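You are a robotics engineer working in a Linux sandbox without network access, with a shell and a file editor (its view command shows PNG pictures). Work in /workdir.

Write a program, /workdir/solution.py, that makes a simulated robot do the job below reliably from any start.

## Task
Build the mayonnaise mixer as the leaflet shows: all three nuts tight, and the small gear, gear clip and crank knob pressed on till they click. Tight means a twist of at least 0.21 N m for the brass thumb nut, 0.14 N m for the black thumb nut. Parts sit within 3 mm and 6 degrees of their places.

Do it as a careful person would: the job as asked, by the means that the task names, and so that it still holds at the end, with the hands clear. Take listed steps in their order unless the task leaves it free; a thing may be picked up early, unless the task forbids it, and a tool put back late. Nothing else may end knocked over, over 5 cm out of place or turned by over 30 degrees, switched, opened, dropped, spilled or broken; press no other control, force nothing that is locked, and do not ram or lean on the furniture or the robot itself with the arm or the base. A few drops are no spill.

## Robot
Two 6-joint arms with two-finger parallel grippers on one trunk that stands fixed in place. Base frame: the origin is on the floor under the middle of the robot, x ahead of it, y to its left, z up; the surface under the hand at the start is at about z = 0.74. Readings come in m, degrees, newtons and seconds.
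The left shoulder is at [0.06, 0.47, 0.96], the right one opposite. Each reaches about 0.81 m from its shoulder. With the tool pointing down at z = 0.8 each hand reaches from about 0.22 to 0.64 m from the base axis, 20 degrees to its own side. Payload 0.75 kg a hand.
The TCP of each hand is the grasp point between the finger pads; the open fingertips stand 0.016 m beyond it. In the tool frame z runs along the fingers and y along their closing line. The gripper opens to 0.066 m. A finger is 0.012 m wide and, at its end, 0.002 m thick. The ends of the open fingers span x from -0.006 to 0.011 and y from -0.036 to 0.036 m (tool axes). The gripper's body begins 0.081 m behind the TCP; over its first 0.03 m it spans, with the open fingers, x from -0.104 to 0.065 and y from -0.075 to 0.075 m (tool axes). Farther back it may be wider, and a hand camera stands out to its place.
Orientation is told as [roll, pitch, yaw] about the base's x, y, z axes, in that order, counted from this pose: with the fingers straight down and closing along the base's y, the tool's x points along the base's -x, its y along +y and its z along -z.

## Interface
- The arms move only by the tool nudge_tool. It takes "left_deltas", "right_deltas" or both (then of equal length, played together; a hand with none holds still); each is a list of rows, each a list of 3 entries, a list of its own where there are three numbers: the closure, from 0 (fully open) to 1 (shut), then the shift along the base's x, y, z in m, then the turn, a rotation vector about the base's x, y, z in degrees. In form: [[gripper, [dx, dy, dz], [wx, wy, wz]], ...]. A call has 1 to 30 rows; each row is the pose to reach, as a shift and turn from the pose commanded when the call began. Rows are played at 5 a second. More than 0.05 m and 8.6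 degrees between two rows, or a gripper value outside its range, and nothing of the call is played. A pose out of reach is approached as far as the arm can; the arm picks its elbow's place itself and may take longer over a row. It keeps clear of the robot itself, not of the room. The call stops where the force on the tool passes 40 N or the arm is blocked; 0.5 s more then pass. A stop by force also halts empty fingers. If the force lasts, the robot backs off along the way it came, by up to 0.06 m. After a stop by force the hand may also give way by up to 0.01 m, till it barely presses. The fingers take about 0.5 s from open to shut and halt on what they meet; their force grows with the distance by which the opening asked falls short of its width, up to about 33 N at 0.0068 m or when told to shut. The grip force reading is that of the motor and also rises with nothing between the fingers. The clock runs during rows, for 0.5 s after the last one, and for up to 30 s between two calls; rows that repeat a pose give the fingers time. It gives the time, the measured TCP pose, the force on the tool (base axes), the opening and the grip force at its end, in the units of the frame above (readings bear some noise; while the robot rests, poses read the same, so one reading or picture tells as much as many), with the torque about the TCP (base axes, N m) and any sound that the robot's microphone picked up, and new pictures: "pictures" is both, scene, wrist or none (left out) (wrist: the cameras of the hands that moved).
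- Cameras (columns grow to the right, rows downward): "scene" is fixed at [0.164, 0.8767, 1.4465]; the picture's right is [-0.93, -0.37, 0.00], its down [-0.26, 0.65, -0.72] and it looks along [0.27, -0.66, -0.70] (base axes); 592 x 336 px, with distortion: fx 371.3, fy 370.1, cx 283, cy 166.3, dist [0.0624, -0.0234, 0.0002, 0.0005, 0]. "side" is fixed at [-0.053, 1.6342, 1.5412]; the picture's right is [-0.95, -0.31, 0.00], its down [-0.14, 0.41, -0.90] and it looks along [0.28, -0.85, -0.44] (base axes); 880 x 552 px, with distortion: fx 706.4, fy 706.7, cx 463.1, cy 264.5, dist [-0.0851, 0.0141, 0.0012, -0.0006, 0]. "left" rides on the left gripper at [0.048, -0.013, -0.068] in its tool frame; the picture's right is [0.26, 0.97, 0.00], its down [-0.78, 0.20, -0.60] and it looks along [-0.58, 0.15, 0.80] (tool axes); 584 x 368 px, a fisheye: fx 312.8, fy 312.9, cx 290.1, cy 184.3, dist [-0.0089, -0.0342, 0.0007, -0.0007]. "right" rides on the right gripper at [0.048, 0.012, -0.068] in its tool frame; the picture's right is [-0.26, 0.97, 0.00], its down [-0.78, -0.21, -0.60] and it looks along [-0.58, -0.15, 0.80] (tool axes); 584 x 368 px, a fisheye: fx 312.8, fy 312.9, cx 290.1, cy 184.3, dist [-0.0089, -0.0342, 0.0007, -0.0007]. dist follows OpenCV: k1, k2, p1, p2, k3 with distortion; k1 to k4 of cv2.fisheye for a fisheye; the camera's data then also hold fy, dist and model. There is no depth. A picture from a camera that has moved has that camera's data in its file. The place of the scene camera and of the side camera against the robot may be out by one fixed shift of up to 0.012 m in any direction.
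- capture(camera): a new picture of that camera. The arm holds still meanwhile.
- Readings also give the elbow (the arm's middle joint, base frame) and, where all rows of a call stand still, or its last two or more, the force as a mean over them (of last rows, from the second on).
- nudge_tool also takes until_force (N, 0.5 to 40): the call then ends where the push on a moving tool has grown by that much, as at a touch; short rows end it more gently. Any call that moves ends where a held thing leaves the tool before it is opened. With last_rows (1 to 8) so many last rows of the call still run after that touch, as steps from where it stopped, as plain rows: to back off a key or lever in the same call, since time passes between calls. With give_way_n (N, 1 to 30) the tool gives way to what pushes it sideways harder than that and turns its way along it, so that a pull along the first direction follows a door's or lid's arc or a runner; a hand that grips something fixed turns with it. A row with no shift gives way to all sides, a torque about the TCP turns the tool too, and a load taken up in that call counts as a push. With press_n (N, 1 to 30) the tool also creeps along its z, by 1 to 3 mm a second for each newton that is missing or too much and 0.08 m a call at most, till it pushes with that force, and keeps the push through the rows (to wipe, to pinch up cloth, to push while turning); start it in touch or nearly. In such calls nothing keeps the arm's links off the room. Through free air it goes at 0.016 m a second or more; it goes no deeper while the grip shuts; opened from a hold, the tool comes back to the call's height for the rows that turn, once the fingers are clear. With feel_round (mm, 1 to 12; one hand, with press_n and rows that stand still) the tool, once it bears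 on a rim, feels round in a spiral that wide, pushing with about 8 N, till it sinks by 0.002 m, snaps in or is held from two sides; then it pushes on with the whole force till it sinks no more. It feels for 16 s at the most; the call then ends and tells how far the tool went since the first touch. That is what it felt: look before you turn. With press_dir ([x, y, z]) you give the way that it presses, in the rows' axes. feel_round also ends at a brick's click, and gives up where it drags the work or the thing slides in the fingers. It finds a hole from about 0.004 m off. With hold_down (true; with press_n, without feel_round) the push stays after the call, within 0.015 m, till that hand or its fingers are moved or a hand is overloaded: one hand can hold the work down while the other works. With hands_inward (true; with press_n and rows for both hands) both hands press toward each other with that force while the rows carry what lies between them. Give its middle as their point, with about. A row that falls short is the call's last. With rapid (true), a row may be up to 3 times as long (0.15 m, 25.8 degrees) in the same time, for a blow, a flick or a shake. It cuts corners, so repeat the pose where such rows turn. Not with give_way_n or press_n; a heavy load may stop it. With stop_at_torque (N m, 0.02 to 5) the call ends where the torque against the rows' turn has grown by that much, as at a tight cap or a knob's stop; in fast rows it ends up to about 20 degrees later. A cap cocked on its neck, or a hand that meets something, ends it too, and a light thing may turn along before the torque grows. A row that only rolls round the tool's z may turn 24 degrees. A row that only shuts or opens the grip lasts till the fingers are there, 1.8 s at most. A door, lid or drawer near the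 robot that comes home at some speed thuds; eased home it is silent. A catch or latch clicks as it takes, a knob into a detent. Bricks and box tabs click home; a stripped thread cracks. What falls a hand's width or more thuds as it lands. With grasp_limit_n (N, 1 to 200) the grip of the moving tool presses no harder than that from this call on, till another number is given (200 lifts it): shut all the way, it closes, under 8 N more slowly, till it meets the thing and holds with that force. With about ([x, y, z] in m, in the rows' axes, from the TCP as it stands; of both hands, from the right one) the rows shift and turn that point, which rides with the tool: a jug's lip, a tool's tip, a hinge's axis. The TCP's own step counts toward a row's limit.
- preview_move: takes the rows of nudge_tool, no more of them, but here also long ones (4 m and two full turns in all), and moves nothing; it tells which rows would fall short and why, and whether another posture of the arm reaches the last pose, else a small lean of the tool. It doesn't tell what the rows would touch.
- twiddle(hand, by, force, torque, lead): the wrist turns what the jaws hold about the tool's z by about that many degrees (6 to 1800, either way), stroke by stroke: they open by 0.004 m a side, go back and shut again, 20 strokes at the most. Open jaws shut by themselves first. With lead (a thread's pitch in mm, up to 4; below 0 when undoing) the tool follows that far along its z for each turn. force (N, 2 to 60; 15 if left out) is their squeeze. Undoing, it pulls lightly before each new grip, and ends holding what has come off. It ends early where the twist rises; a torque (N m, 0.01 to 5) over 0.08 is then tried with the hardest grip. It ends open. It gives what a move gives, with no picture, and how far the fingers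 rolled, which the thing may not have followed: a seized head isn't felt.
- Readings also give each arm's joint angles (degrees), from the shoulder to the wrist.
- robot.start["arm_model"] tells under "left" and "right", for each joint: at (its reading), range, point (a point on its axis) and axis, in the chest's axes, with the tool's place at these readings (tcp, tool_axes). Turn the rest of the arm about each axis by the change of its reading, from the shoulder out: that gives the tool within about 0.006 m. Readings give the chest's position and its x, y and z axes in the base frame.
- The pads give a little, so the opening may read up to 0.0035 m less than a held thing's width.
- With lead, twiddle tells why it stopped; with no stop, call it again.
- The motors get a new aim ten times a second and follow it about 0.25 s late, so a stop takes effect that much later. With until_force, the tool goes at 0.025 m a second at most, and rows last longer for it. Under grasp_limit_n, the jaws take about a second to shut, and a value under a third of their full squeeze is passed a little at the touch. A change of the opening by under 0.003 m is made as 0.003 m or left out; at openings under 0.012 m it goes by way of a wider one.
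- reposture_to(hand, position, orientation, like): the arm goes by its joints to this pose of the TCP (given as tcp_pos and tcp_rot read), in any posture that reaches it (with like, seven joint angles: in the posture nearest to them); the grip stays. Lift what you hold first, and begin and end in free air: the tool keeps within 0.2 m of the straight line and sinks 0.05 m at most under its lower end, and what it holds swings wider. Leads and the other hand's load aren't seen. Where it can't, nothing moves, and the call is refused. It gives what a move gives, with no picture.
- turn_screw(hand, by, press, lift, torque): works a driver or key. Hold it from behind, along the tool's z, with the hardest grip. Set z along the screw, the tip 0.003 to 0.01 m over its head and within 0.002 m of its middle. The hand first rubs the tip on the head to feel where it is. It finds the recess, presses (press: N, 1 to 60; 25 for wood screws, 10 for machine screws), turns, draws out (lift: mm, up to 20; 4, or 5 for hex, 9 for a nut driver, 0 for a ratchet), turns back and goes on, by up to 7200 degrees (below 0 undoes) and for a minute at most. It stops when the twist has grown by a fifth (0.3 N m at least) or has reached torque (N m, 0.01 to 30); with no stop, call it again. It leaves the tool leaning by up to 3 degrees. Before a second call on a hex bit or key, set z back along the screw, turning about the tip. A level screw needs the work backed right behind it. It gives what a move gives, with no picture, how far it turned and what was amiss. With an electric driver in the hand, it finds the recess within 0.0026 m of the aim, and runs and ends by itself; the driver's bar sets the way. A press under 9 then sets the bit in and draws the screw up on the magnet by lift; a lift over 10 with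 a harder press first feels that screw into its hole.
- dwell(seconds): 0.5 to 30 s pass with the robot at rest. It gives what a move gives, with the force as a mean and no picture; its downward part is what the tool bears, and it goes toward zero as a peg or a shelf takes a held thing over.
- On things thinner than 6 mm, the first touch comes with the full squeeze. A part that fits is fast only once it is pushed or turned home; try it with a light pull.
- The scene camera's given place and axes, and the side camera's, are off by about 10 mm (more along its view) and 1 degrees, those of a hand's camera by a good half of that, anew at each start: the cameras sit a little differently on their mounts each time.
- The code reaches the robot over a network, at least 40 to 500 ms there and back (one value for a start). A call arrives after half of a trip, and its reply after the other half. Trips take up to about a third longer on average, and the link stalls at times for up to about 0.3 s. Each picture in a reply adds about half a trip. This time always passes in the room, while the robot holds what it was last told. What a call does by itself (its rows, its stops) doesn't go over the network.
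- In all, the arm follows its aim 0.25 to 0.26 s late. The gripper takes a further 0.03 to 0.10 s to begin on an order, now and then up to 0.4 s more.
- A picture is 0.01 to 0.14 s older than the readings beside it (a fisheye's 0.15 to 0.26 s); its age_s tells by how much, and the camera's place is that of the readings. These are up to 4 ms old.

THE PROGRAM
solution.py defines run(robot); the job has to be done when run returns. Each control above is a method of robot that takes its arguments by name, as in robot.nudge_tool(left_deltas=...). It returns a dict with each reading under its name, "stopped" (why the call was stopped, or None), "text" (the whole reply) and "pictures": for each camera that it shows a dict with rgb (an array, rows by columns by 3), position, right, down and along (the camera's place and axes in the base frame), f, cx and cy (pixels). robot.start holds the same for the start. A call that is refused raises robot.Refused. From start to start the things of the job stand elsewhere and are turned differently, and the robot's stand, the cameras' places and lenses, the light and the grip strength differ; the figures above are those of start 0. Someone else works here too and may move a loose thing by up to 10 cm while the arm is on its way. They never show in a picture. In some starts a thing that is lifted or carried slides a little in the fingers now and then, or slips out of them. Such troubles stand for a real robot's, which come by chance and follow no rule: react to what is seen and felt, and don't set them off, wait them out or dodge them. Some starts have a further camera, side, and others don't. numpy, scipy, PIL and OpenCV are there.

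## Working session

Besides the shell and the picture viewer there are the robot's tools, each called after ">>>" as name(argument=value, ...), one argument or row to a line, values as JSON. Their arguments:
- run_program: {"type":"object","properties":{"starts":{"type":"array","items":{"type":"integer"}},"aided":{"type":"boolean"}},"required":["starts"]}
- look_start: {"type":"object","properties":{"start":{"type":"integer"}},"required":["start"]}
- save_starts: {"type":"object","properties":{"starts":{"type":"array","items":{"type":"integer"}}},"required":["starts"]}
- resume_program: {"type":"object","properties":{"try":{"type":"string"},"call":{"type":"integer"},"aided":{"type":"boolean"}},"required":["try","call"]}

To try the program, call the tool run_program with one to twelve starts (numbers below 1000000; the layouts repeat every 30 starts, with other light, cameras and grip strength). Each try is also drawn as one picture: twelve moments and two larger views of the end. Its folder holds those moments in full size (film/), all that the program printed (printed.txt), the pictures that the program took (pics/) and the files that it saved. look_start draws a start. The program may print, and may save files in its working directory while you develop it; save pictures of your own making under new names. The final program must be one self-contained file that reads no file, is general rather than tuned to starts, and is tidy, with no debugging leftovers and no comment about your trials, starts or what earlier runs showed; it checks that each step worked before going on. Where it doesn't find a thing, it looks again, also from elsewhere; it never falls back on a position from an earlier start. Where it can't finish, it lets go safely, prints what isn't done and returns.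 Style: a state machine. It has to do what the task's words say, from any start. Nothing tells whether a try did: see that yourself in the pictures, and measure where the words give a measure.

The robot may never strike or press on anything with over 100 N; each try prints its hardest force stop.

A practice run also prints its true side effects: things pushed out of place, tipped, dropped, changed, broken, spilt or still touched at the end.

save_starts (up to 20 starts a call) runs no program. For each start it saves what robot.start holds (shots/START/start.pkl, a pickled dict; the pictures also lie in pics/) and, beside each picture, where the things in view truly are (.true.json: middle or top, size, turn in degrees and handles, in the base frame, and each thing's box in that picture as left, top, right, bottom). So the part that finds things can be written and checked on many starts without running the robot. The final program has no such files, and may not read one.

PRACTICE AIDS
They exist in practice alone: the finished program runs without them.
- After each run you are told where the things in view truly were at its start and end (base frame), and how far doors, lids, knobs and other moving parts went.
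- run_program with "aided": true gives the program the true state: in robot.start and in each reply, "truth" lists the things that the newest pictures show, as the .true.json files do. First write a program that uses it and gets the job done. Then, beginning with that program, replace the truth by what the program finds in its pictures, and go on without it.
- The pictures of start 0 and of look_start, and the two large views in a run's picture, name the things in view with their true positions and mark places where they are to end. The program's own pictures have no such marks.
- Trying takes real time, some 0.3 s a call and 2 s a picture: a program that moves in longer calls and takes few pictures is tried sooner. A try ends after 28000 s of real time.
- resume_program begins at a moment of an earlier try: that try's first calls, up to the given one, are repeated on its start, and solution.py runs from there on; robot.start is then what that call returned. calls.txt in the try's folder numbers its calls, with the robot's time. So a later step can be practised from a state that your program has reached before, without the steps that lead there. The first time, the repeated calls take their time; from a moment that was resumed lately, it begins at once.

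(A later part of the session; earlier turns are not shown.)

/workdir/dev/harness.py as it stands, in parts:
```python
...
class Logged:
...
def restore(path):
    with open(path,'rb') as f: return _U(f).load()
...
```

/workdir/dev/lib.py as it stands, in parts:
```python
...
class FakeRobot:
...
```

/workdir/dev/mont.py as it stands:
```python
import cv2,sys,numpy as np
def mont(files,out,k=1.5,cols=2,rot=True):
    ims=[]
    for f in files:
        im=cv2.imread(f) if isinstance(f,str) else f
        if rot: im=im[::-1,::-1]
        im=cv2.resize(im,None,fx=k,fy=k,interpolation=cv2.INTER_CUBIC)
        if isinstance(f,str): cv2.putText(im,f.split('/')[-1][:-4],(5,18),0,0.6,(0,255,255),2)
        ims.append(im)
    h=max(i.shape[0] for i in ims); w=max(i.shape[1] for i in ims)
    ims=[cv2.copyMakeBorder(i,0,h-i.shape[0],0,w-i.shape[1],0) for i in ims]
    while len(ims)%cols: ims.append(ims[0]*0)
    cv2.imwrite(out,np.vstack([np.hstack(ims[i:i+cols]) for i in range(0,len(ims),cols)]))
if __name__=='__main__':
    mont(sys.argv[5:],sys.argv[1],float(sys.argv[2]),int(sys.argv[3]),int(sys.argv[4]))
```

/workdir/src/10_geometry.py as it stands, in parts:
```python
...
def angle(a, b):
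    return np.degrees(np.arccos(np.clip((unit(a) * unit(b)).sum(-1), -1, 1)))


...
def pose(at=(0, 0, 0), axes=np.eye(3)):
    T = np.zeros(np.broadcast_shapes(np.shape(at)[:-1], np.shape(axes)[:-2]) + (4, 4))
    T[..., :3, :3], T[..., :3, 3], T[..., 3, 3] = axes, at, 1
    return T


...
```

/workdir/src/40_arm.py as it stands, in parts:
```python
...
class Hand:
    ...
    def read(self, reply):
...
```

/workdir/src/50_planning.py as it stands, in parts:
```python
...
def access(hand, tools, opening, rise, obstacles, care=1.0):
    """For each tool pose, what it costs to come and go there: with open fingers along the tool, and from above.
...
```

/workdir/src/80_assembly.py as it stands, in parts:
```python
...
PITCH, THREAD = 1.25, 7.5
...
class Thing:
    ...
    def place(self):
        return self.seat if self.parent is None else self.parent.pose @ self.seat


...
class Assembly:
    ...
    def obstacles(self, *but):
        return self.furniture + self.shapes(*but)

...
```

View /workdir/start0/pics/000_side.png

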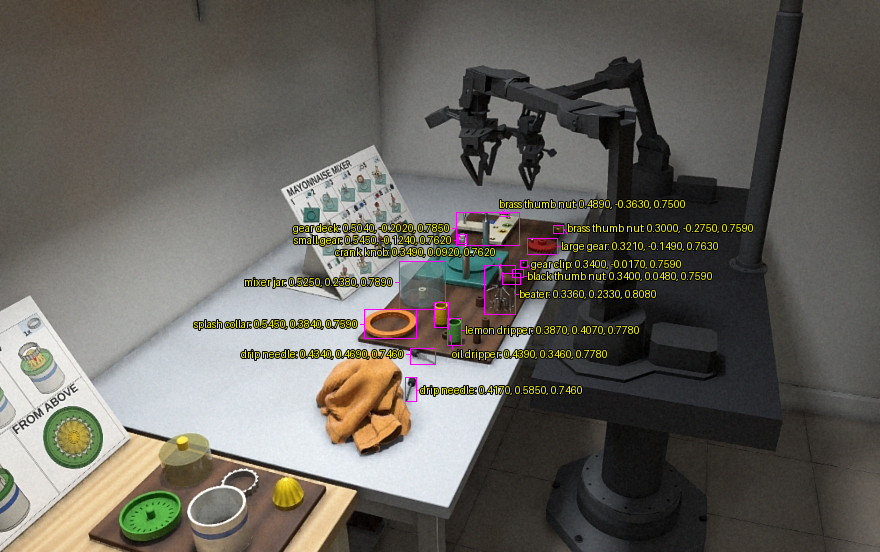

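>>> run_program(
  starts=[28,0,16],
  aided=true,
)

```text
start 28: the program ran to its end; ended at 733 s after 259 calls; force stops 0; side effects: none; picture: runs/017_start28/film.png
truly, at the start (base frame, m): mixer jar middle [0.475, 0.038, 0.789], turned -90.0 degrees; beater middle [0.299, 0.018, 0.808], turned -64.0 degrees; splash collar middle [0.499, 0.188, 0.759], turned -3.0 degrees; gear deck middle [0.455, -0.402, 0.785], turned -90.0 degrees; middle gear middle [0.461, -0.594, 0.745], turned -21.0 degrees; large gear middle [0.299, -0.342, 0.763], turned -90.0 degrees; oil dripper middle [0.313, 0.331, 0.754], turned 165.0 degrees; drip needle middle [0.413, 0.264, 0.753], turned 170.0 degrees; lemon dripper middle [0.472, 0.283, 0.766], turned 79.0 degrees; drip needle middle [0.262, 0.11, 0.758], turned 169.0 degrees; brass thumb nut middle [0.297, -0.563, 0.75], turned 83.0 degrees; brass thumb nut middle [0.297, -0.418, 0.759], turned 157.0 degrees; small gear middle [0.555, -0.564, 0.75], turned 58.0 degrees; gear clip middle [0.29, -0.217, 0.759], turned -90.0 degrees; black thumb nut middle [0.29, -0.152, 0.759], turned -90.0 degrees; crank knob middle [0.29, -0.087, 0.781], turned -90.0 degrees
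truly, at the end (base frame, m): mixer jar middle [0.414, -0.151, 0.807], turned -119.0 degrees; beater middle [0.414, -0.152, 0.831], turned -55.0 degrees; splash collar middle [0.413, -0.151, 0.845], turned 0.0 degrees; gear deck middle [0.449, -0.153, 0.881], turned -90.0 degrees; middle gear middle [0.447, -0.153, 0.875], turned 12.0 degrees; large gear middle [0.299, -0.342, 0.763], turned -90.0 degrees; oil dripper middle [0.313, 0.331, 0.754], turned 165.0 degrees; drip needle middle [0.413, 0.264, 0.753], turned 170.0 degrees; lemon dripper middle [0.472, 0.283, 0.766], turned 79.0 degrees; drip needle middle [0.261, 0.11, 0.758], turned 169.0 degrees; brass thumb nut middle [0.4, -0.237, 0.877], turned 27.0 degrees; brass thumb nut middle [0.4, -0.067, 0.877], turned 66.0 degrees; small gear middle [0.415, -0.152, 0.881], turned 135.0 degrees; gear clip middle [0.29, -0.217, 0.759], turned -90.0 degrees; black thumb nut middle [0.29, -0.152, 0.759], turned -90.0 degrees; crank knob middle [0.29, -0.087, 0.781], turned -90.0 degrees
Traceback (most recent call last):
  File "solution.py", line 1534, in run
    try: main(LOG)
         ~~~~^^^^^
  File "solution.py", line 1540, in main
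    job.run(state)
    ~~~~~~~^^^^^^^
  File "solution.py", line 1274, in run
    state = state()
  File "solution.py", line 1338, in plan_grip
    raise Trouble(f'there is no way to take the {part.name}')
<run_path>.Trouble: there is no way to take the clip

start 0: the program ran to its end; ended at 497 s after 182 calls; force stops 0; side effects: none; picture: runs/017_start0/film.png
truly, at the start (base frame, m): mixer jar middle [0.525, 0.238, 0.789], turned -90.0 degrees; beater middle [0.336, 0.233, 0.808], turned 26.0 degrees; splash collar middle [0.545, 0.384, 0.759], turned -7.0 degrees; gear deck middle [0.504, -0.202, 0.785], turned -90.0 degrees; middle gear middle [0.506, -0.262, 0.757], turned 103.0 degrees; large gear middle [0.321, -0.149, 0.763], turned -94.0 degrees; oil dripper middle [0.439, 0.346, 0.778], turned 125.0 degrees; drip needle middle [0.434, 0.469, 0.746], turned 47.0 degrees; lemon dripper middle [0.387, 0.407, 0.778], turned -72.0 degrees; drip needle middle [0.417, 0.585, 0.746], turned 17.0 degrees; brass thumb nut middle [0.3, -0.275, 0.759], turned -39.0 degrees; brass thumb nut middle [0.489, -0.363, 0.75], turned 66.0 degrees; small gear middle [0.545, -0.124, 0.762], turned -90.0 degrees; gear clip middle [0.34, -0.017, 0.759], turned -90.0 degrees; black thumb nut middle [0.34, 0.048, 0.759], turned -90.0 degrees; crank knob middle [0.349, 0.092, 0.762], turned 117.0 degrees
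truly, at the end (base frame, m): mixer jar middle [0.465, 0.048, 0.807], turned -122.0 degrees; beater middle [0.465, 0.048, 0.831], turned -48.0 degrees; splash collar middle [0.464, 0.049, 0.845], turned -80.0 degrees; gear deck middle [0.499, 0.048, 0.881], turned -90.0 degrees; middle gear middle [0.506, -0.262, 0.757], turned 103.0 degrees; large gear middle [0.321, -0.149, 0.763], turned -94.0 degrees; oil dripper middle [0.439, 0.346, 0.778], turned 125.0 degrees; drip needle middle [0.434, 0.469, 0.746], turned 47.0 degrees; lemon dripper middle [0.387, 0.407, 0.778], turned -72.0 degrees; drip needle middle [0.417, 0.585, 0.746], turned 17.0 degrees; brass thumb nut middle [0.45, 0.133, 0.877], turned -142.0 degrees; brass thumb nut middle [0.484, -0.363, 0.75], turned 76.0 degrees; small gear middle [0.545, -0.124, 0.762], turned -90.0 degrees; gear clip middle [0.34, -0.017, 0.759], turned -90.0 degrees; black thumb nut middle [0.34, 0.048, 0.759], turned -90.0 degrees; crank knob middle [0.349, 0.092, 0.762], turned 117.0 degrees
 "solution.py", line 1540, in main
    job.run(state)
    ~~~~~~~^^^^^^^
  File "solution.py", line 1274, in run
    state = state()
  File "solution.py", line 1363, in take_part
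    view = hand.view(go_straight(hand, shift(z=32) @ hand.tool, 8, rest=2, pictures='wrist')['pictures'][hand.name])
                     ~~~~~~~~~~~^^^^^^^^^^^^^^^^^^^^^^^^^^^^^^^^^^^^^^^^^^^^^^^^^^^^^^^^^^^^
  File "solution.py", line 1121, in go_straight
    raise Trouble(f'the {hand.name} hand did not get through ({reply["stopped"] or "out of reach"})')
<run_path>.Trouble: the right hand did not get through (stopped in row 6 (right hand): the held thing left the tool; the commanded pose is now the measured one)

start 16: the program ran to its end; ended at 820 s after 335 calls; force stops 0; side effects: mixer wheel nut is still touched; picture: runs/017_start16/film.png
truly, at the start (base frame, m): mixer jar middle [0.475, 0.188, 0.789], turned -90.0 degrees; beater middle [0.335, 0.178, 0.808], turned -90.0 degrees; splash collar middle [0.512, 0.333, 0.759], turned 97.0 degrees; gear deck middle [0.455, -0.252, 0.785], turned -90.0 degrees; middle gear middle [0.537, -0.353, 0.757], turned 138.0 degrees; large gear middle [0.313, -0.172, 0.763], turned 9.0 degrees; oil dripper middle [0.404, 0.355, 0.778], turned -123.0 degrees; drip needle middle [0.382, 0.402, 0.77], turned 100.0 degrees; lemon dripper middle [0.326, 0.451, 0.754], turned -3.0 degrees; drip needle middle [0.283, 0.25, 0.758], turned -142.0 degrees; brass thumb nut middle [0.339, -0.366, 0.759], turned -149.0 degrees; brass thumb nut middle [0.395, -0.396, 0.759], turned 50.0 degrees; small gear middle [0.453, -0.415, 0.756], turned 163.0 degrees; gear clip middle [0.29, -0.067, 0.759], turned -90.0 degrees; black thumb nut middle [0.29, -0.002, 0.759], turned -90.0 degrees; crank knob middle [0.29, 0.063, 0.781], turned -90.0 degrees
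truly, at the end (base frame, m): mixer jar middle [0.416, -0.003, 0.807], turned -150.0 degrees; beater middle [0.415, -0.003, 0.831], turned -151.0 degrees; splash collar middle [0.415, -0.003, 0.845], turned 9.0 degrees; gear deck middle [0.449, -0.002, 0.881], turned -90.0 degrees; middle gear middle [0.447, -0.002, 0.875], turned -163.0 degrees; large gear middle [0.508, -0.003, 0.881], turned -90.0 degrees; oil dripper middle [0.404, 0.355, 0.778], turned -123.0 degrees; drip needle middle [0.382, 0.402, 0.77], turned 100.0 degrees; lemon dripper middle [0.326, 0.451, 0.754], turned -3.0 degrees; drip needle middle [0.283, 0.25, 0.758], turned -142.0 degrees; brass thumb nut middle [0.399, 0.083, 0.877], turned -25.0 degrees; brass thumb nut middle [0.4, -0.087, 0.877], turned 158.0 degrees; small gear middle [0.414, -0.003, 0.881], turned -69.0 degrees; gear clip middle [0.447, -0.002, 0.888], turned -91.0 degrees; black thumb nut middle [0.508, -0.002, 0.908], turned -75.0 degrees; crank knob middle [0.29, 0.063, 0.781], turned -90.0 degrees
Traceback (most recent call last):
  File "solution.py", line 1534, in run
    try: main(LOG)
         ~~~~^^^^^
  File "solution.py", line 1540, in main
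    job.run(state)
    ~~~~~~~^^^^^^^
  File "solution.py", line 1274, in run
    state = state()
  File "solution.py", line 1390, in fit_part
    raise Trouble(f'the {thing.part.name} does not go on')
<run_path>.Trouble: the black nut does not go on
```

```bash
cd /workdir && grep -v "calibration\|sight" runs/017_start16/log.txt | cut -c1-330 | sed -n 38,200p
```

```text
[53 148s cpu10] STATE fit_part beater
[55 150s cpu10] aimed [-0.29  0.16 23.37  0.88  1.76  0.23]
[56 151s cpu10] entering 0 -4.04 [-0.31 -0.55]
[56 151s cpu10] STATE seat_part beater
[57 153s cpu10] seating 3 [ 0.01 -0.81  1.95  0.71  1.57 -0.39]
[58 154s cpu10] seating 6 [ 0.35 -1.14  1.98  0.63  1.44 -0.29]
[59 160s cpu10] seating 9 [-0.36 -0.28  1.66  0.74  1.53 -0.29]
[60 165s cpu10] seating None [-0.24 -0.07  0.58  0.61  1.5  -0.2 ]
[61 165s cpu10] home True ('TRUE', array([ 1.,  0., 79.]), 'foot', array([ 23., 135.]), 'tilt', 0, 'yaw', -136.0)
[62 166s cpu10] STATE let_go beater
[64 169s cpu10] placed 0.61 [ 0.3  -0.51  0.72  0.76  1.45 -1.57] ('TRUE', array([ 1.,  0., 79.]), 'foot', array([ 23., 134.]), 'tilt', 0, 'yaw', -136.0)
[64 169s cpu10] STATE choose_part beater
[64 169s cpu10] STATE look_at_part collar
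[66 177s cpu12] found 0.88 620 [ 0.61 -0.31 -1.  ] 0.37
[66 177s cpu12] STATE plan_grip collar
[66 177s cpu12] plan left 2.29 lean 10.0 [51.1  0.  10. ] 28.1
[66 177s cpu12] STATE take_part collar
[67 180s cpu12] last look 0.87 282 [-0.12  0.51  0.46  0.2  -0.14 -0.  ]
[70 183s cpu12] at grip [ 1.13 -0.5  -0.22 -0.06 -0.07 -0.03]
[71 184s cpu12] gripped 13.3 14.1 [ 0.64 -0.48 -0.04 -0.06 -0.12 -0.12] 22.5
[72 186s cpu12] in hand 0.87 194 13.3 [ 1.64  0.29 -0.22 -0.66 -0.19 -3.03]
[72 186s cpu12] STATE carry_part collar
[74 192s cpu12] in hand 0.84 195 13.3 [-0.04 -0.05 -0.15  0.09 -0.02 -0.05]
[74 192s cpu12] parent 0.4 155 [ 1.19 -1.25  0.06  0.12  0.63  0.  ]
[74 192s cpu12] STATE fit_part collar
[75 193s cpu12] aimed [ 0.01 -0.06  9.5  -0.3  -0.43  0.18]
[76 194s cpu12] entering 0 -4.19 [-0.52  0.  ]
[76 194s cpu12] STATE seat_part collar
[76 194s cpu12] seating 3 [-0.52  0.    2.81 -0.4  -0.5   0.15]
[77 196s cpu12] seating 6 [-0.56  0.66  0.07 -0.39 -0.65  0.13]
[78 196s cpu12] home True ('TRUE', array([ 0., -1., 93.]), 'foot', array([ 86., 100.]), 'tilt', 0, 'yaw', 9.0)
[79 196s cpu12] STATE let_go collar
[81 199s cpu12] placed 0.92 [-0.19 -0.18 -0.12 -0.19 -0.5   0.  ] ('TRUE', array([ 0., -1., 93.]), 'foot', array([ 86., 100.]), 'tilt', 0, 'yaw', 9.0)
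[81 199s cpu12] STATE choose_part collar
[81 199s cpu12] STATE look_at_part deck
[84 211s cpu14] found 0.89 1507 [-34.57  -0.42   0.25] 0.15
[84 211s cpu14] STATE plan_grip deck
[84 211s cpu14] plan right 2.74 lean 10.0 [-16.5 -38.    5. ] 66.0
[84 211s cpu14] STATE take_part deck
[85 216s cpu14] last look 0.82 624 [-0.69 -0.39 -0.57  0.26  0.15  0.1 ]
[88 220s cpu14] at grip [ 1.02 -0.6   0.41 -0.21 -0.02 -0.07]
[89 220s cpu14] gripped 56.6 57.2 [ 0.57 -0.3   0.3  -0.22 -0.01 -0.16] 22.7
[90 222s cpu15] in hand 0.85 537 56.6 [-0.57  0.08 -0.3   0.3  -0.06  0.53]
[90 222s cpu15] STATE carry_part deck
[92 227s cpu15] in hand 0.8 536 56.6 [-0.06 -0.03  0.06 -0.01  0.03 -0.02]
[92 227s cpu15] parent 0.83 112 [ 0.11 -0.64 -0.63  0.22 -0.71  0.2 ]
[92 227s cpu15] STATE fit_part deck
[94 229s cpu15] aimed [ 0.5  -0.47 25.25 -0.84  0.55  0.05]
[95 231s cpu15] entering 0 -3.43 [-0.09  0.98]
[95 231s cpu15] STATE seat_part deck
[96 233s cpu15] seating 3 [-0.08  0.91  2.51 -0.74  0.73  0.17]
[97 234s cpu15] seating 6 [-1.06 -0.44  0.72 -1.18  0.93 -0.19]
[98 234s cpu15] home True ('TRUE', array([ 34.,  -1., 129.]), 'foot', array([108., 151.]), 'tilt', 0, 'yaw', -90.0)
[99 235s cpu15] STATE let_go deck
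[101 238s cpu15] placed 0.83 [-0.78 -0.5   1.25  0.06  0.68 -0.23] ('TRUE', array([ 34.,  -1., 129.]), 'foot', array([108., 150.]), 'tilt', 0, 'yaw', -90.0)
[101 238s cpu15] STATE choose_part deck
[101 238s cpu15] STATE look_at_part brass nut
[103 247s cpu17] found 0.55 366 [-0.86  0.84 -1.33] 0.16
[103 247s cpu17] STATE plan_grip brass nut
[103 247s cpu17] plan right 3.67 lean 28.0 [ 0.   0.  10.5] 43.4
[103 247s cpu17] STATE take_part brass nut
[104 254s cpu17] last look 0.57 184 [ 0.76 -0.92  1.03 -0.1   0.38  0.  ]
[106 256s cpu17] at grip [ 0.51 -0.06  0.09 -0.07 -0.05 -0.04]
[107 257s cpu17] gripped 28.5 29.4 [ 0.9  -1.1   0.93  0.22 -0.11 -0.03] 23.1
[108 259s cpu17] in hand 0.61 161 28.5 [ 0.35  0.26 -1.48 -0.36  1.08  0.43]
[108 259s cpu17] STATE carry_part brass nut
[110 266s cpu17] in hand 0.64 157 28.5 [ 0.04 -0.12  0.21 -0.   -0.48  0.01]
[110 266s cpu17] parent 0.68 28 [-0.5  -1.1  -0.41 -0.11 -0.09  0.  ]
[110 266s cpu17] STATE fit_part brass nut
[112 268s cpu17] aimed [-0.39  0.21 14.18  0.22 -0.27 -0.25]
[113 269s cpu17] entering 0 -2.81 [-0.03 -0.06]
[114 270s cpu17] entering 2 -2.87 [ 0.03 -0.1 ]
[115 276s cpu17] entering 3.5 -2.84 [ 0.08 -0.19]
[116 281s cpu18] entering 5 -3.04 [ 0.02 -0.3 ]
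[117 287s cpu18] entering None -4.01 [-0.07 -0.32]
[117 287s cpu18] STATE start_nut brass nut
[117 287s cpu18] first stroke -325 75 40.0 7.09
[121 292s cpu18] STATE turn_nut brass nut
[121 292s cpu18] strokes left 10.0 335
[123 301s cpu18] nut 0.6 [-0.4   0.87 -2.02 -0.14  0.49 -0.  ]
[127 314s cpu18] stroke 334.59 374.59 [0.46 0.26 0.76] [0.25, 0.05, 0.12] 28.5 {}
[132 332s cpu18] stroke 334.43 709.02 [0.43 0.26 0.33] [0.31, -0.09, 0.11] 28.5 {}
[137 350s cpu18] stroke 334.22 1043.25 [0.17 0.07 0.36] [0.16, 0.02, 0.14] 28.5 {}
[142 368s cpu18] stroke 334.2 1377.44 [ 0.44  0.06 -0.66] [0.19, -0.02, 0.11] 28.5 {}
[147 387s cpu18] stroke 334.19 1711.63 [ 0.41  0.24 -0.08] [0.25, -0.05, 0.1] 28.9 {}
[152 406s cpu18] stroke 334.4 2046.04 [ 0.6   0.06 -0.27] [0.17, -0.01, 0.07] 28.9 {}
[156 420s cpu18] stroke 155.88 2201.91 [-0.11  0.63 -0.51] [-0.11, 0.11, -0.37] 28.1 {'stopped': 'stopped in row 22 (left hand): the torque grew by the amount asked; th'}
[157 421s cpu18] STATE let_go brass nut
[159 423s cpu18] placed 0.66 [ 0.3   0.53 -2.48  2.59  0.61  0.02] ('TRUE', array([-16.,  85., 125.]), 'foot', array([118., 133.]), 'tilt', 0, 'yaw', -26.0)
[159 423s cpu18] STATE choose_part brass nut
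[159 423s cpu18] STATE look_at_part brass nut
[162 435s cpu21] found 0.64 367 [-0.65 -0.08  0.07] 1.94
[162 435s cpu21] STATE plan_grip brass nut
[162 435s cpu21] plan right 2.15 lean 0.0 [ 0.   0.  10.5] 43.4
[162 435s cpu21] STATE take_part brass nut
[163 440s cpu21] last look 0.6 180 [ 0.34  0.23 -1.08 -0.74  0.24  0.03]
[166 443s cpu21] at grip [-1.11 -0.35  0.21  0.18  0.04 -0.23]
[167 444s cpu21] gripped 28.9 29.4 [-1.16 -0.32  0.41  0.05 -0.19 -0.14] 22.6
[168 446s cpu21] in hand 0.48 157 28.9 [ 0.42 -0.08 -1.83 -0.7   1.    0.01]
[168 446s cpu21] STATE carry_part brass nut
[170 451s cpu21] in hand 0.46 158 28.9 [ 0.2   0.21  0.1   1.26 -1.21 -0.06]
[170 451s cpu21] parent 0.71 199 [ 0.5  -0.58  0.91 -0.31 -0.13  0.6 ]
[170 451s cpu21] STATE fit_part brass nut
[174 455s cpu21] aimed [ 0.09 -0.87 15.21 -0.39  0.12  0.01]
[175 456s cpu21] entering 0 -4.2 [-0.43  0.11]
[175 456s cpu21] STATE start_nut brass nut
[175 456s cpu21] first stroke -310 335 180.0 6.9
[179 465s cpu21] STATE turn_nut brass nut
[179 465s cpu21] strokes right 0.0 335
[181 473s cpu21] nut 0.55 [-0.6   0.32 -2.23 -0.66  0.15 -0.  ]
[186 491s cpu21] stroke 334.74 514.74 [-0.41 -0.58 -1.42] [0.01, 0.3, 0.1] 28.5 {}
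[191 510s cpu21] stroke 334.8 849.54 [-0.31 -0.47 -0.25] [-0.13, 0.22, 0.14] 28.5 {}
[196 528s cpu21] stroke 334.06 1183.6 [-0.03  0.06  0.03] [-0.03, -0.04, 0.15] 28.5 {}
[202 546s cpu21] stroke 334.57 1518.17 [0.06 0.03 0.26] [0.08, 0.11, 0.14] 28.9 {}
[207 564s cpu21] stroke 334.38 1852.55 [ 0.08  0.34 -0.93] [0.19, 0.08, 0.11] 28.9 {}
[214 582s cpu22] stroke 334.45 2187.0 [ 0.28  0.66 -0.08] [0.03, 0.18, 0.23] 28.5 {}
[218 591s cpu22] stroke 12.95 2199.95 [-0.68 -0.18 -1.18] [0.01, 0.03, -0.32] 28.5 {'stopped': 'stopped in row 3 (right hand): the torque grew by the amount asked; th'}
[219 592s cpu22] STATE let_go brass nut
[221 594s cpu22] placed 0.62 [ 0.26 -0.16 -0.62 -0.37 -0.66 -0.  ] ('TRUE', array([-15., -85., 125.]), 'foot', array([118., 133.]), 'tilt', 0, 'yaw', 158.0)
[221 594s cpu22] STATE choose_part brass nut
[221 594s cpu22] STATE look_at_part small gear
[223 603s cpu24] found 0.63 451 [ 0.2  -0.05 -0.99] 31.69
[223 603s cpu24] STATE plan_grip small gear
[223 603s cpu24] plan right 2.85 lean 20.0 [ 0.   0.  17.5] 32.8
[223 603s cpu24] STATE take_part small gear
[225 611s cpu24] last look 0.65 213 [ 0.04  0.37  0.71  0.31 -0.53 -0.52]
[228 614s cpu24] at grip [-0.61  0.45  0.7   0.23 -0.03  0.06]
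[229 615s cpu24] gripped 15.6 16.8 [ 0.63  1.21  0.56  0.18  0.28 -0.26] 23.3
[230 617s cpu24] in hand 0.39 126 15.6 [ 0.56  0.   -1.39 -1.34  4.87  1.63]
[230 617s cpu24] STATE carry_part small gear
[232 624s cpu24] in hand 0.41 128 15.6 [-0.1  -0.1   0.13 -0.64 -0.51  1.31]
[232 624s cpu24] parent 0.8 436 [-1.44 -1.28  0.27  0.13 -0.09 -0.04]
[232 624s cpu24] STATE fit_part small gear
[233 625s cpu24] aimed [-0.29 -0.61 19.53 -0.27  0.72  0.06]
[234 627s cpu24] entering 0 -0.44 [-0.27  1.3 ]
[235 628s cpu24] entering 2 -7.59 [-2.15 -1.68]
[235 628s cpu24] STATE press_part small gear
[237 630s cpu25] press 4 [-1.39 -1.27  2.44 -0.54  0.93 -0.38] [-1.1, -3.2, 3.4] {} ('TRUE', array([ -2.,  -1., 131.]), 'foot', array([119., 142.]), 'tilt', 3, 'yaw', -54.0)
[239 632s cpu25] press 8 [-0.95  1.07  1.85  0.14  0.59 -0.54] [0.0, -0.5, 9.4] {} ('TRUE', array([ -2.,   1., 130.]), 'foot', array([119., 141.]), 'tilt', 2, 'yaw', -54.0)
[241 634s cpu25] press 12 [-0.53  0.99  1.69  0.16  0.29 -0.71] [3.6, 4.7, 15.6] {} ('TRUE', array([ -1.,   1., 130.]), 'foot', array([119., 141.]), 'tilt', 2, 'yaw', -54.0)
[243 636s cpu25] press 16 [-1.15  0.44  1.72  0.22  0.08 -0.82] [3.2, 3.9, 18.5] {} ('TRUE', array([ -2.,   0., 130.]), 'foot', array([118., 141.]), 'tilt', 2, 'yaw', -54.0)
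[245 638s cpu25] press 20 [-0.84 -0.02  0.65  0.25 -0.2  -0.96] [2.3, 2.2, 20.1] {'heard': 'snap'} ('TRUE', array([ -2.,   0., 129.]), 'foot', array([118., 140.]), 'tilt', 2, 'yaw', -54.0)
[246 639s cpu25] STATE let_go small gear
[248 643s cpu25] placed 0.65 [ 1.    0.45 -1.05  0.52 -1.34 -7.68] ('TRUE', array([  0.,  -1., 129.]), 'foot', array([118., 140.]), 'tilt', 1, 'yaw', -62.0)
[248 643s cpu25] STATE choose_part small gear
[248 643s cpu25] STATE look_at_part middle gear
[250 651s cpu26] found 0.87 418 [-0.5  -0.14  1.21] 0.08
[250 651s cpu26] STATE plan_grip middle gear
[250 651s cpu27] plan right 3.14 lean 28.0 [0.  0.  7.5] 58
[250 651s cpu27] STATE take_part middle gear
[251 656s cpu27] last look 0.82 204 [-0.4   0.62 -0.54  0.26  0.2   0.08]
[253 658s cpu27] at grip [-0.39  0.13 -0.69 -0.08  0.37  0.16]
[254 660s cpu27] gripped 42.6 44 [-2.02  0.94  0.29 -0.07 -0.08  0.61] 23.5
[255 662s cpu27] in hand 0.84 180 42.6 [-1.27  0.21  0.81  0.34 -0.07 -0.15]
[255 662s cpu27] STATE carry_part middle gear
[257 666s cpu27] in hand 0.83 180 42.6 [ 0.02 -0.01 -0.02  0.03  0.1  -0.01]
[257 666s cpu27] parent 0.82 139 [-1.47 -1.04 -0.32  0.03  0.03  0.03]
[257 666s cpu27] STATE fit_part middle gear
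[258 668s cpu27] aimed [ 0.1  -0.05 21.8  -0.54  0.37  0.36]
[259 669s cpu27] entering 0 -5.24 [-0.35  0.52]
[259 669s cpu27] STATE seat_part middle gear
[260 671s cpu27] seating 3 [-0.08  0.95  1.43 -0.38  0.32  0.38]
[261 672s cpu27] seating 6 [-0.13  0.57  1.42 -0.7   0.12  0.55]
```

```bash
cd /workdir && grep -v "calibration\|sight\|STATE" runs/017_start16/log.txt | cut -c1-300 | awk -F'[][ ]' '$2>=261' | head -70; echo; grep -v "calibration\|sight\|STATE" runs/017_start0/log.txt | cut -c1-250 | tail -22 | head -8; echo; grep  "press\|placed\|plan\|stroke.*stopped" runs/017_start28/log.txt | grep -v STATE| cut -c1-250
```

```text
[261 672s cpu27] seating 6 [-0.13  0.57  1.42 -0.7   0.12  0.55]
[262 678s cpu27] seating 9 [-0.27  0.78  1.43 -1.02 -0.14  0.84]
[263 683s cpu27] seating None [-0.87  0.18  1.3  -1.57 -0.41  1.14]
[264 683s cpu27] home True ('TRUE', array([ 32.,   0., 123.]), 'foot', array([118., 128.]), 'tilt', 1, 'yaw', -167.0)
[267 688s cpu27] placed 0.83 [-0.72  0.13  0.7  -0.    0.36  1.12] ('TRUE', array([ 32.,  -1., 123.]), 'foot', array([118., 128.]), 'tilt', 0, 'yaw', -167.0)
[269 695s cpu27] found 0.87 366 [ 0.25 -0.21 -0.48] 0.32
[269 695s cpu28] plan left 4.22 lean 28.0 [0.  0.  8.5] 31
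[271 704s cpu28] last look 0.73 179 [ 0.46  0.05 -0.58 -0.63 -0.45 -0.  ]
[275 708s cpu28] at grip [-0.14 -0.31 -1.01  0.03 -0.02 -0.11]
[276 709s cpu28] gripped 16.0 17 [-0.62 -0.42 -0.87  0.13 -0.13 -0.21] 22.8
[277 711s cpu28] in hand 0.66 110 16.0 [-0.4   0.48 -0.3  -0.01 -0.23  0.02]
[279 716s cpu28] in hand 0.72 109 16.0 [-0.11  0.02  0.3  -0.07  0.63  0.09]
[279 716s cpu28] parent 0.79 164 [-1.26 -0.11 -0.23  0.   -0.11 -0.  ]
[281 718s cpu28] aimed [ 0.02 -0.37 11.08  0.36  1.53  0.01]
[282 720s cpu28] entering 0 -2.41 [ 1.34 -0.32]
[283 721s cpu28] entering 2 -5.8 [0.73 0.02]
[285 723s cpu28] press 4 [ 0.87 -0.2   1.5  -0.34  1.46 -0.24] [0.9, -2.3, 7.4] {} ('TRUE', array([ 32.,   0., 137.]), 'foot', array([129., 144.]), 'tilt', 2, 'yaw', -90.0)
[287 725s cpu28] press 8 [ 0.87 -0.01  1.44 -0.62  1.33 -0.33] [-0.9, 0.4, 9.4] {} ('TRUE', array([ 32.,   0., 137.]), 'foot', array([129., 144.]), 'tilt', 2, 'yaw', -90.0)
[289 727s cpu28] press 12 [ 0.98 -0.02  1.29 -0.89  1.17 -0.5 ] [1.4, -2.4, 12.2] {} ('TRUE', array([ 32.,   0., 137.]), 'foot', array([129., 144.]), 'tilt', 2, 'yaw', -90.0)
[291 729s cpu28] press 16 [ 1.38 -0.16  0.24 -1.17  0.98 -0.71] [2.7, -4.1, 14.1] {'heard': 'snap'} ('TRUE', array([ 32.,   0., 136.]), 'foot', array([128., 143.]), 'tilt', 2, 'yaw', -91.0)
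[293 731s cpu28] press 20 [ 1.34 -0.05 -0.05 -1.49  0.98 -0.81] [1.4, -3.5, 16.6] {} ('TRUE', array([ 32.,   0., 136.]), 'foot', array([128., 143.]), 'tilt', 1, 'yaw', -91.0)
[296 735s cpu28] placed 0.75 [ 1.75 -1.27 -0.65 -0.75 -0.85 -0.  ] ('TRUE', array([ 32.,   0., 136.]), 'foot', array([129., 143.]), 'tilt', 0, 'yaw', -91.0)
[299 747s cpu30] found 0.76 810 [-0.33 -0.24  0.03] 0.26
[299 747s cpu31] plan right 4.67 lean 36.0 [ 0.  0. 19.] 35.6
[300 750s cpu31] last look 0.69 379 [ 0.34  0.25 -0.17  0.05 -0.24 -0.11]
[305 755s cpu31] at grip [-0.27 -0.8  -0.19  0.   -0.21  0.28]
[306 756s cpu31] gripped 22.8 23.6 [-0.36 -0.54  0.01 -0.05 -0.27  0.6 ] 22.9
[307 758s cpu31] in hand 0.64 260 22.8 [ 0.05  0.12 -0.41  0.2   0.05 -0.41]
[310 767s cpu31] in hand 0.73 259 22.8 [ 0.04  0.04  0.11 -0.07  0.13  0.01]
[310 767s cpu31] parent 0.95 11 [-1.43 -1.16  0.12  0.02  0.06  0.17]
[313 770s cpu31] aimed [-0.02  0.16 36.18 -0.94  0.42  0.07]
[314 771s cpu31] entering 0 -4.14 [-0.02 -0.25]
[315 774s cpu31] seating 3 [ 0.    0.27  1.19 -1.03  0.42  0.05]
[316 775s cpu31] seating 6 [-0.2  -0.59  0.08 -1.19  0.39 -0.35]
[317 775s cpu31] home True ('TRUE', array([ 93.,   0., 129.]), 'foot', array([118., 141.]), 'tilt', 0, 'yaw', -90.0)
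[320 779s cpu31] placed 0.72 [-0.28 -0.51 -0.56 -0.18  0.03 -0.74] ('TRUE', array([ 93.,  -1., 129.]), 'foot', array([118., 141.]), 'tilt', 0, 'yaw', -90.0)
[322 787s cpu31] found 0.55 342 [-0.37 -0.77 -0.04] 2.67
[322 787s cpu32] plan right 3.32 lean 28.0 [ 0.   0.  10.5] 40.6
[323 790s cpu32] last look 0.54 182 [-0.87  0.66  1.44  0.22 -0.66  0.01]
[325 792s cpu32] at grip [ 0.88  0.18  0.07 -0.13  0.07  0.05]
[326 793s cpu32] gripped 25.8 26.6 [-0.44 -0.05  0.63  0.03 -0.25  0.2 ] 23.2
[327 795s cpu32] in hand 0.6 143 25.8 [-0.87  0.17  1.2   0.04 -0.85 -0.04]
[329 800s cpu32] in hand 0.62 142 25.8 [-0.14 -0.08  0.4  -0.14 -0.08  0.16]
[329 800s cpu32] parent 0.84 53 [-1.34 -1.2   0.52 -0.08  0.13  0.17]
[330 801s cpu32] aimed [ 0.05 -0.02 13.35 -0.1   0.6  -0.02]
[331 802s cpu32] entering 0 -2.34 [-0.01  0.15]
[332 804s cpu32] entering 2 -2.3 [0.06 0.08]
[333 809s cpu32] entering 3.5 -2.28 [-0.02  0.1 ]
[334 815s cpu32] entering 5 -2.57 [0.02 0.07]
[335 820s cpu32] entering None -3.25 [0.07 0.14]
[335 820s cpu32] Traceback (most recent call last):
<run_path>.Trouble: the black nut does not go on

[174 475s cpu18] placed 0.62 [ 1.04  0.22 -1.47  2.97 -0.3   0.02] ('TRUE', array([-15.,  85., 125.]), 'foot', array([118., 133.]), 'tilt', 0, 'yaw', -142.0)
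[177 487s cpu20] found 0.7 386 [ 0.2  -0.26 -1.19] 23.65
[177 487s cpu20] plan right 2.46 lean 20.0 [ 0.   0.  10.5] 43.4
[178 490s cpu20] last look 0.64 183 [ 0.13  0.38 -0.01 -0.05 -1.05 -0.46]
[180 493s cpu20] at grip [ 0.43  0.01 -0.74  0.1  -0.01 -0.14]
[181 494s cpu20] gripped 28.5 29.4 [ 0.43  0.1  -0.53  0.07  0.01 -0.28] 32.9
[182 497s cpu20] Traceback (most recent call last):
  File "solution.py", line 1534, in run

[26 94s cpu5] plan right 2.48 lean 28.0 [53.2  0.  62. ] 24
[40 122s cpu6] placed 0.56 [ 2.09  0.59  0.15 -0.16 -0.45 -0.  ] ('TRUE', array([ 0.,  1., 55.]), 'foot', array([18., 93.]), 'tilt', 0, 'yaw', -119.0)
[42 131s cpu7] plan right 2.0 lean 10.0 [ 0.  0. 70.] 29.6
[60 175s cpu8] placed 0.62 [ 0.67 -0.59  1.79 -0.42  0.49 -3.87] ('TRUE', array([ 1.,  1., 79.]), 'foot', array([ 23., 134.]), 'tilt', 0, 'yaw', -64.0)
[63 188s cpu10] plan left 5.63 lean 36.0 [51.1  0.  10. ] 28.1
[79 225s cpu11] placed 0.88 [-2.21 -0.02  1.55  0.78  0.58 -0.  ] ('TRUE', array([-2.,  1., 93.]), 'foot', array([ 86., 100.]), 'tilt', 0, 'yaw', 0.0)
[82 238s cpu13] plan right 2.08 lean 0.0 [26.  0.  5.] 58.2
[101 278s cpu14] placed 0.78 [-0.68 -1.07 -0.15  0.07  0.12 -0.  ] ('TRUE', array([ 34.,  -1., 129.]), 'foot', array([108., 150.]), 'tilt', 0, 'yaw', -90.0)
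[103 287s cpu15] plan right 2.38 lean 10.0 [ 0.   0.  10.5] 43.4
[154 453s cpu16] stroke 140.73 2203.88 [0.51 0.44 0.46] [-0.1, 0.19, -0.22] 28.6 {'stopped': 'stopped in row 19 (right hand): the torque grew by the amount asked; t'}
[157 458s cpu16] placed 0.65 [ 0.22  0.91 -3.69  2.26 -2.62 -0.02] ('TRUE', array([-15.,  85., 125.]), 'foot', array([118., 133.]), 'tilt', 0, 'yaw', 66.0)
[159 467s cpu18] plan right 3.61 lean 10.0 [ 0.   0.  10.5] 43.4
[209 636s cpu19] stroke 196.62 2333.87 [-0.37  0.19 -0.37] [0.16, -0.07, -0.16] 28.7 {'stopped': 'stopped in row 26 (right hand): the torque grew by the amount asked; t'}
[212 640s cpu19] placed 0.6 [ 1.13 -0.53 -2.12 -0.43 -3.33  0.01] ('TRUE', array([-15., -85., 125.]), 'foot', array([118., 133.]), 'tilt', 0, 'yaw', 27.0)
[214 648s cpu21] plan right 2.44 lean 10.0 [ 0.   0.  17.5] 32.8
[225 669s cpu21] press 4 [-0.62 -0.62  6.38 -1.73 -0.34  0.1 ] [2.8, 2.0, 3.5] {} ('TRUE', array([ -1.,  -2., 135.]), 'foot', array([124., 147.]), 'tilt', 2, 'yaw', 127.0)
[227 672s cpu21] press 8 [-0.94  0.12  1.01 -1.98 -0.39  0.05] [0.4, -0.1, 7.5] {} ('TRUE', array([ -1.,  -1., 130.]), 'foot', array([119., 142.]), 'tilt', 2, 'yaw', 126.0)
[229 674s cpu21] press 12 [-0.49  0.77  0.46 -2.01 -0.67 -0.04] [-1.2, -0.8, 14.4] {} ('TRUE', array([ -1.,   0., 130.]), 'foot', array([118., 141.]), 'tilt', 2, 'yaw', 126.0)
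[231 677s cpu21] press 16 [ 0.09  1.11  0.4  -1.99 -0.87 -0.14] [-1.3, -0.5, 17.7] {} ('TRUE', array([ -1.,   0., 129.]), 'foot', array([118., 141.]), 'tilt', 2, 'yaw', 126.0)
[233 679s cpu21] press 20 [-0.38 -0.16 -0.77 -2.36 -0.91 -0.15] [3.0, 2.8, 21.2] {'heard': 'snap'} ('TRUE', array([ -1.,  -1., 129.]), 'foot', array([118., 139.]), 'tilt', 1, 'yaw', 126.0)
[236 684s cpu21] placed 0.51 [ 0.19  1.41 -0.6   0.59 -1.21 -0.22] ('TRUE', array([  0.,   0., 129.]), 'foot', array([118., 140.]), 'tilt', 0, 'yaw', 126.0)
[238 694s cpu24] plan right 3.12 lean 0.0 [0.  0.  7.5] 58
[257 725s cpu24] placed 0.69 [-0.48  0.13  0.14  0.3   0.81  0.2 ] ('TRUE', array([ 32.,  -1., 123.]), 'foot', array([118., 128.]), 'tilt', 0, 'yaw', 12.0)
  File "solution.py", line 1338, in plan_grip
```

View /workdir/runs/017_start16/film.png

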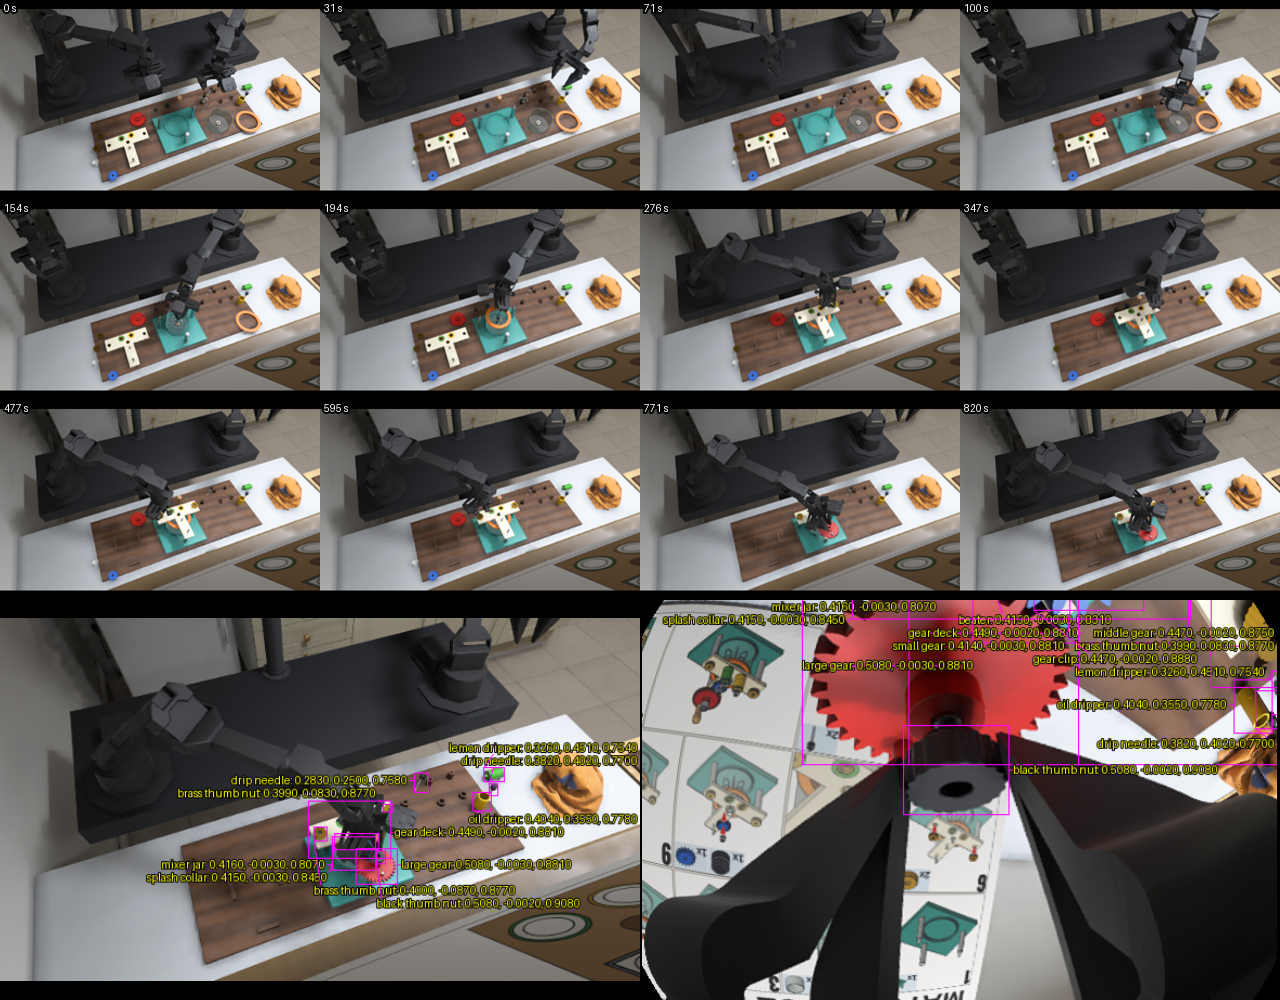

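```bash
cd /workdir
ls runs/017_start28/ck | sort -n | tail -2; cat > dev/t.py <<'E'
exec(open('/workdir/dev/lib.py').read())
LOG=Logged(FakeRobot(28))
job,state=restore('/workdir/runs/017_start28/ck/259.pkl')
th=job.thing; P=th.part; print(th.pose[:3,3],th.place[:3,3])
for h in job.hands:
    print(h.name,h.errors)
    for g in P.grips:
        e=access(h,th.place@P.spins@g.pose,g.opening,th.depth+15,job.obstacles(th)+[(P.shape,th.place)])
        b=access(h,th.pose@P.spins@g.pose,g.opening,30,job.obstacles())
        print(round(angle(g.pose[:3,2],-Z)),g.opening,g.pose[:3,3],np.isfinite(b).sum(),np.isfinite(e).sum())
E
python3 dev/t.py
```

```text
257.pkl
259.pkl
[-124.61  -65.19   -1.48] [ 33.1   0.  128. ]
left [-348.71  620.89  207.75   -0.34    0.21    0.15    1.37    2.14   -2.73   -2.47   -5.02    9.55   -0.02    0.     -0.4 ]
0 31 [ 1.5  0.  17.5] 0 0
0 24 [ 1.5  0.  17.5] 0 0
10 31 [ 3.25  0.   18.3 ] 0 0
10 24 [ 3.25  0.   18.3 ] 0 0
10 31 [-0.3   0.   18.82] 0 0
10 24 [-0.3   0.   18.82] 0 0
20 31 [ 5.27  0.   18.59] 0 0
20 24 [ 5.27  0.   18.59] 0 0
20 31 [-2.45  0.   19.61] 0 0
20 24 [-2.45  0.   19.61] 0 0
28 31 [ 6.99  0.   18.44] 0 0
28 24 [ 6.99  0.   18.44] 0 0
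28 31 [-4.34  0.   19.85] 0 0
28 24 [-4.34  0.   19.85] 0 0
36 31 [-6.31  0.   19.73] 0 0
36 24 [-6.31  0.   19.73] 0 0
36 31 [ 8.74  0.   17.97] 0 0
36 24 [ 8.74  0.   17.97] 0 0
44 31 [-8.31  0.   19.26] 0 1
44 24 [-8.31  0.   19.26] 0 2
44 31 [10.46  0.   17.18] 0 2
44 24 [10.46  0.   17.18] 0 2
52 31 [-10.29   0.    18.44] 0 0
52 24 [-10.29   0.    18.44] 0 0
52 31 [12.14  0.   16.08] 0 3
52 24 [12.14  0.   16.08] 0 3
60 31 [-12.23   0.    17.29] 0 0
60 24 [-12.23   0.    17.29] 0 0
60 31 [13.73  0.   14.7 ] 0 1
60 24 [13.73  0.   14.7 ] 0 1
right [-360.61 -317.03  207.55    0.85    0.08    0.06   -2.45   -1.59   -4.73   -5.59   -1.25    4.66   -0.04   -0.27    0.24]
0 31 [ 1.5  0.  17.5] 0 23
0 24 [ 1.5  0.  17.5] 0 23
10 31 [ 3.25  0.   18.3 ] 0 23
10 24 [ 3.25  0.   18.3 ] 0 23
10 31 [-0.3   0.   18.82] 0 23
10 24 [-0.3   0.   18.82] 0 23
20 31 [ 5.27  0.   18.59] 0 17
20 24 [ 5.27  0.   18.59] 0 17
20 31 [-2.45  0.   19.61] 0 19
20 24 [-2.45  0.   19.61] 0 19
28 31 [ 6.99  0.   18.44] 0 15
28 24 [ 6.99  0.   18.44] 0 15
28 31 [-4.34  0.   19.85] 0 16
28 24 [-4.34  0.   19.85] 0 16
36 31 [-6.31  0.   19.73] 0 16
36 24 [-6.31  0.   19.73] 0 16
36 31 [ 8.74  0.   17.97] 0 16
36 24 [ 8.74  0.   17.97] 0 16
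44 31 [-8.31  0.   19.26] 0 9
44 24 [-8.31  0.   19.26] 0 11
44 31 [10.46  0.   17.18] 0 12
44 24 [10.46  0.   17.18] 0 12
52 31 [-10.29   0.    18.44] 0 6
52 24 [-10.29   0.    18.44] 0 6
52 31 [12.14  0.   16.08] 0 9
52 24 [12.14  0.   16.08] 0 11
60 31 [-12.23   0.    17.29] 0 4
60 24 [-12.23   0.    17.29] 0 4
60 31 [13.73  0.   14.7 ] 0 7
60 24 [13.73  0.   14.7 ] 0 5
```

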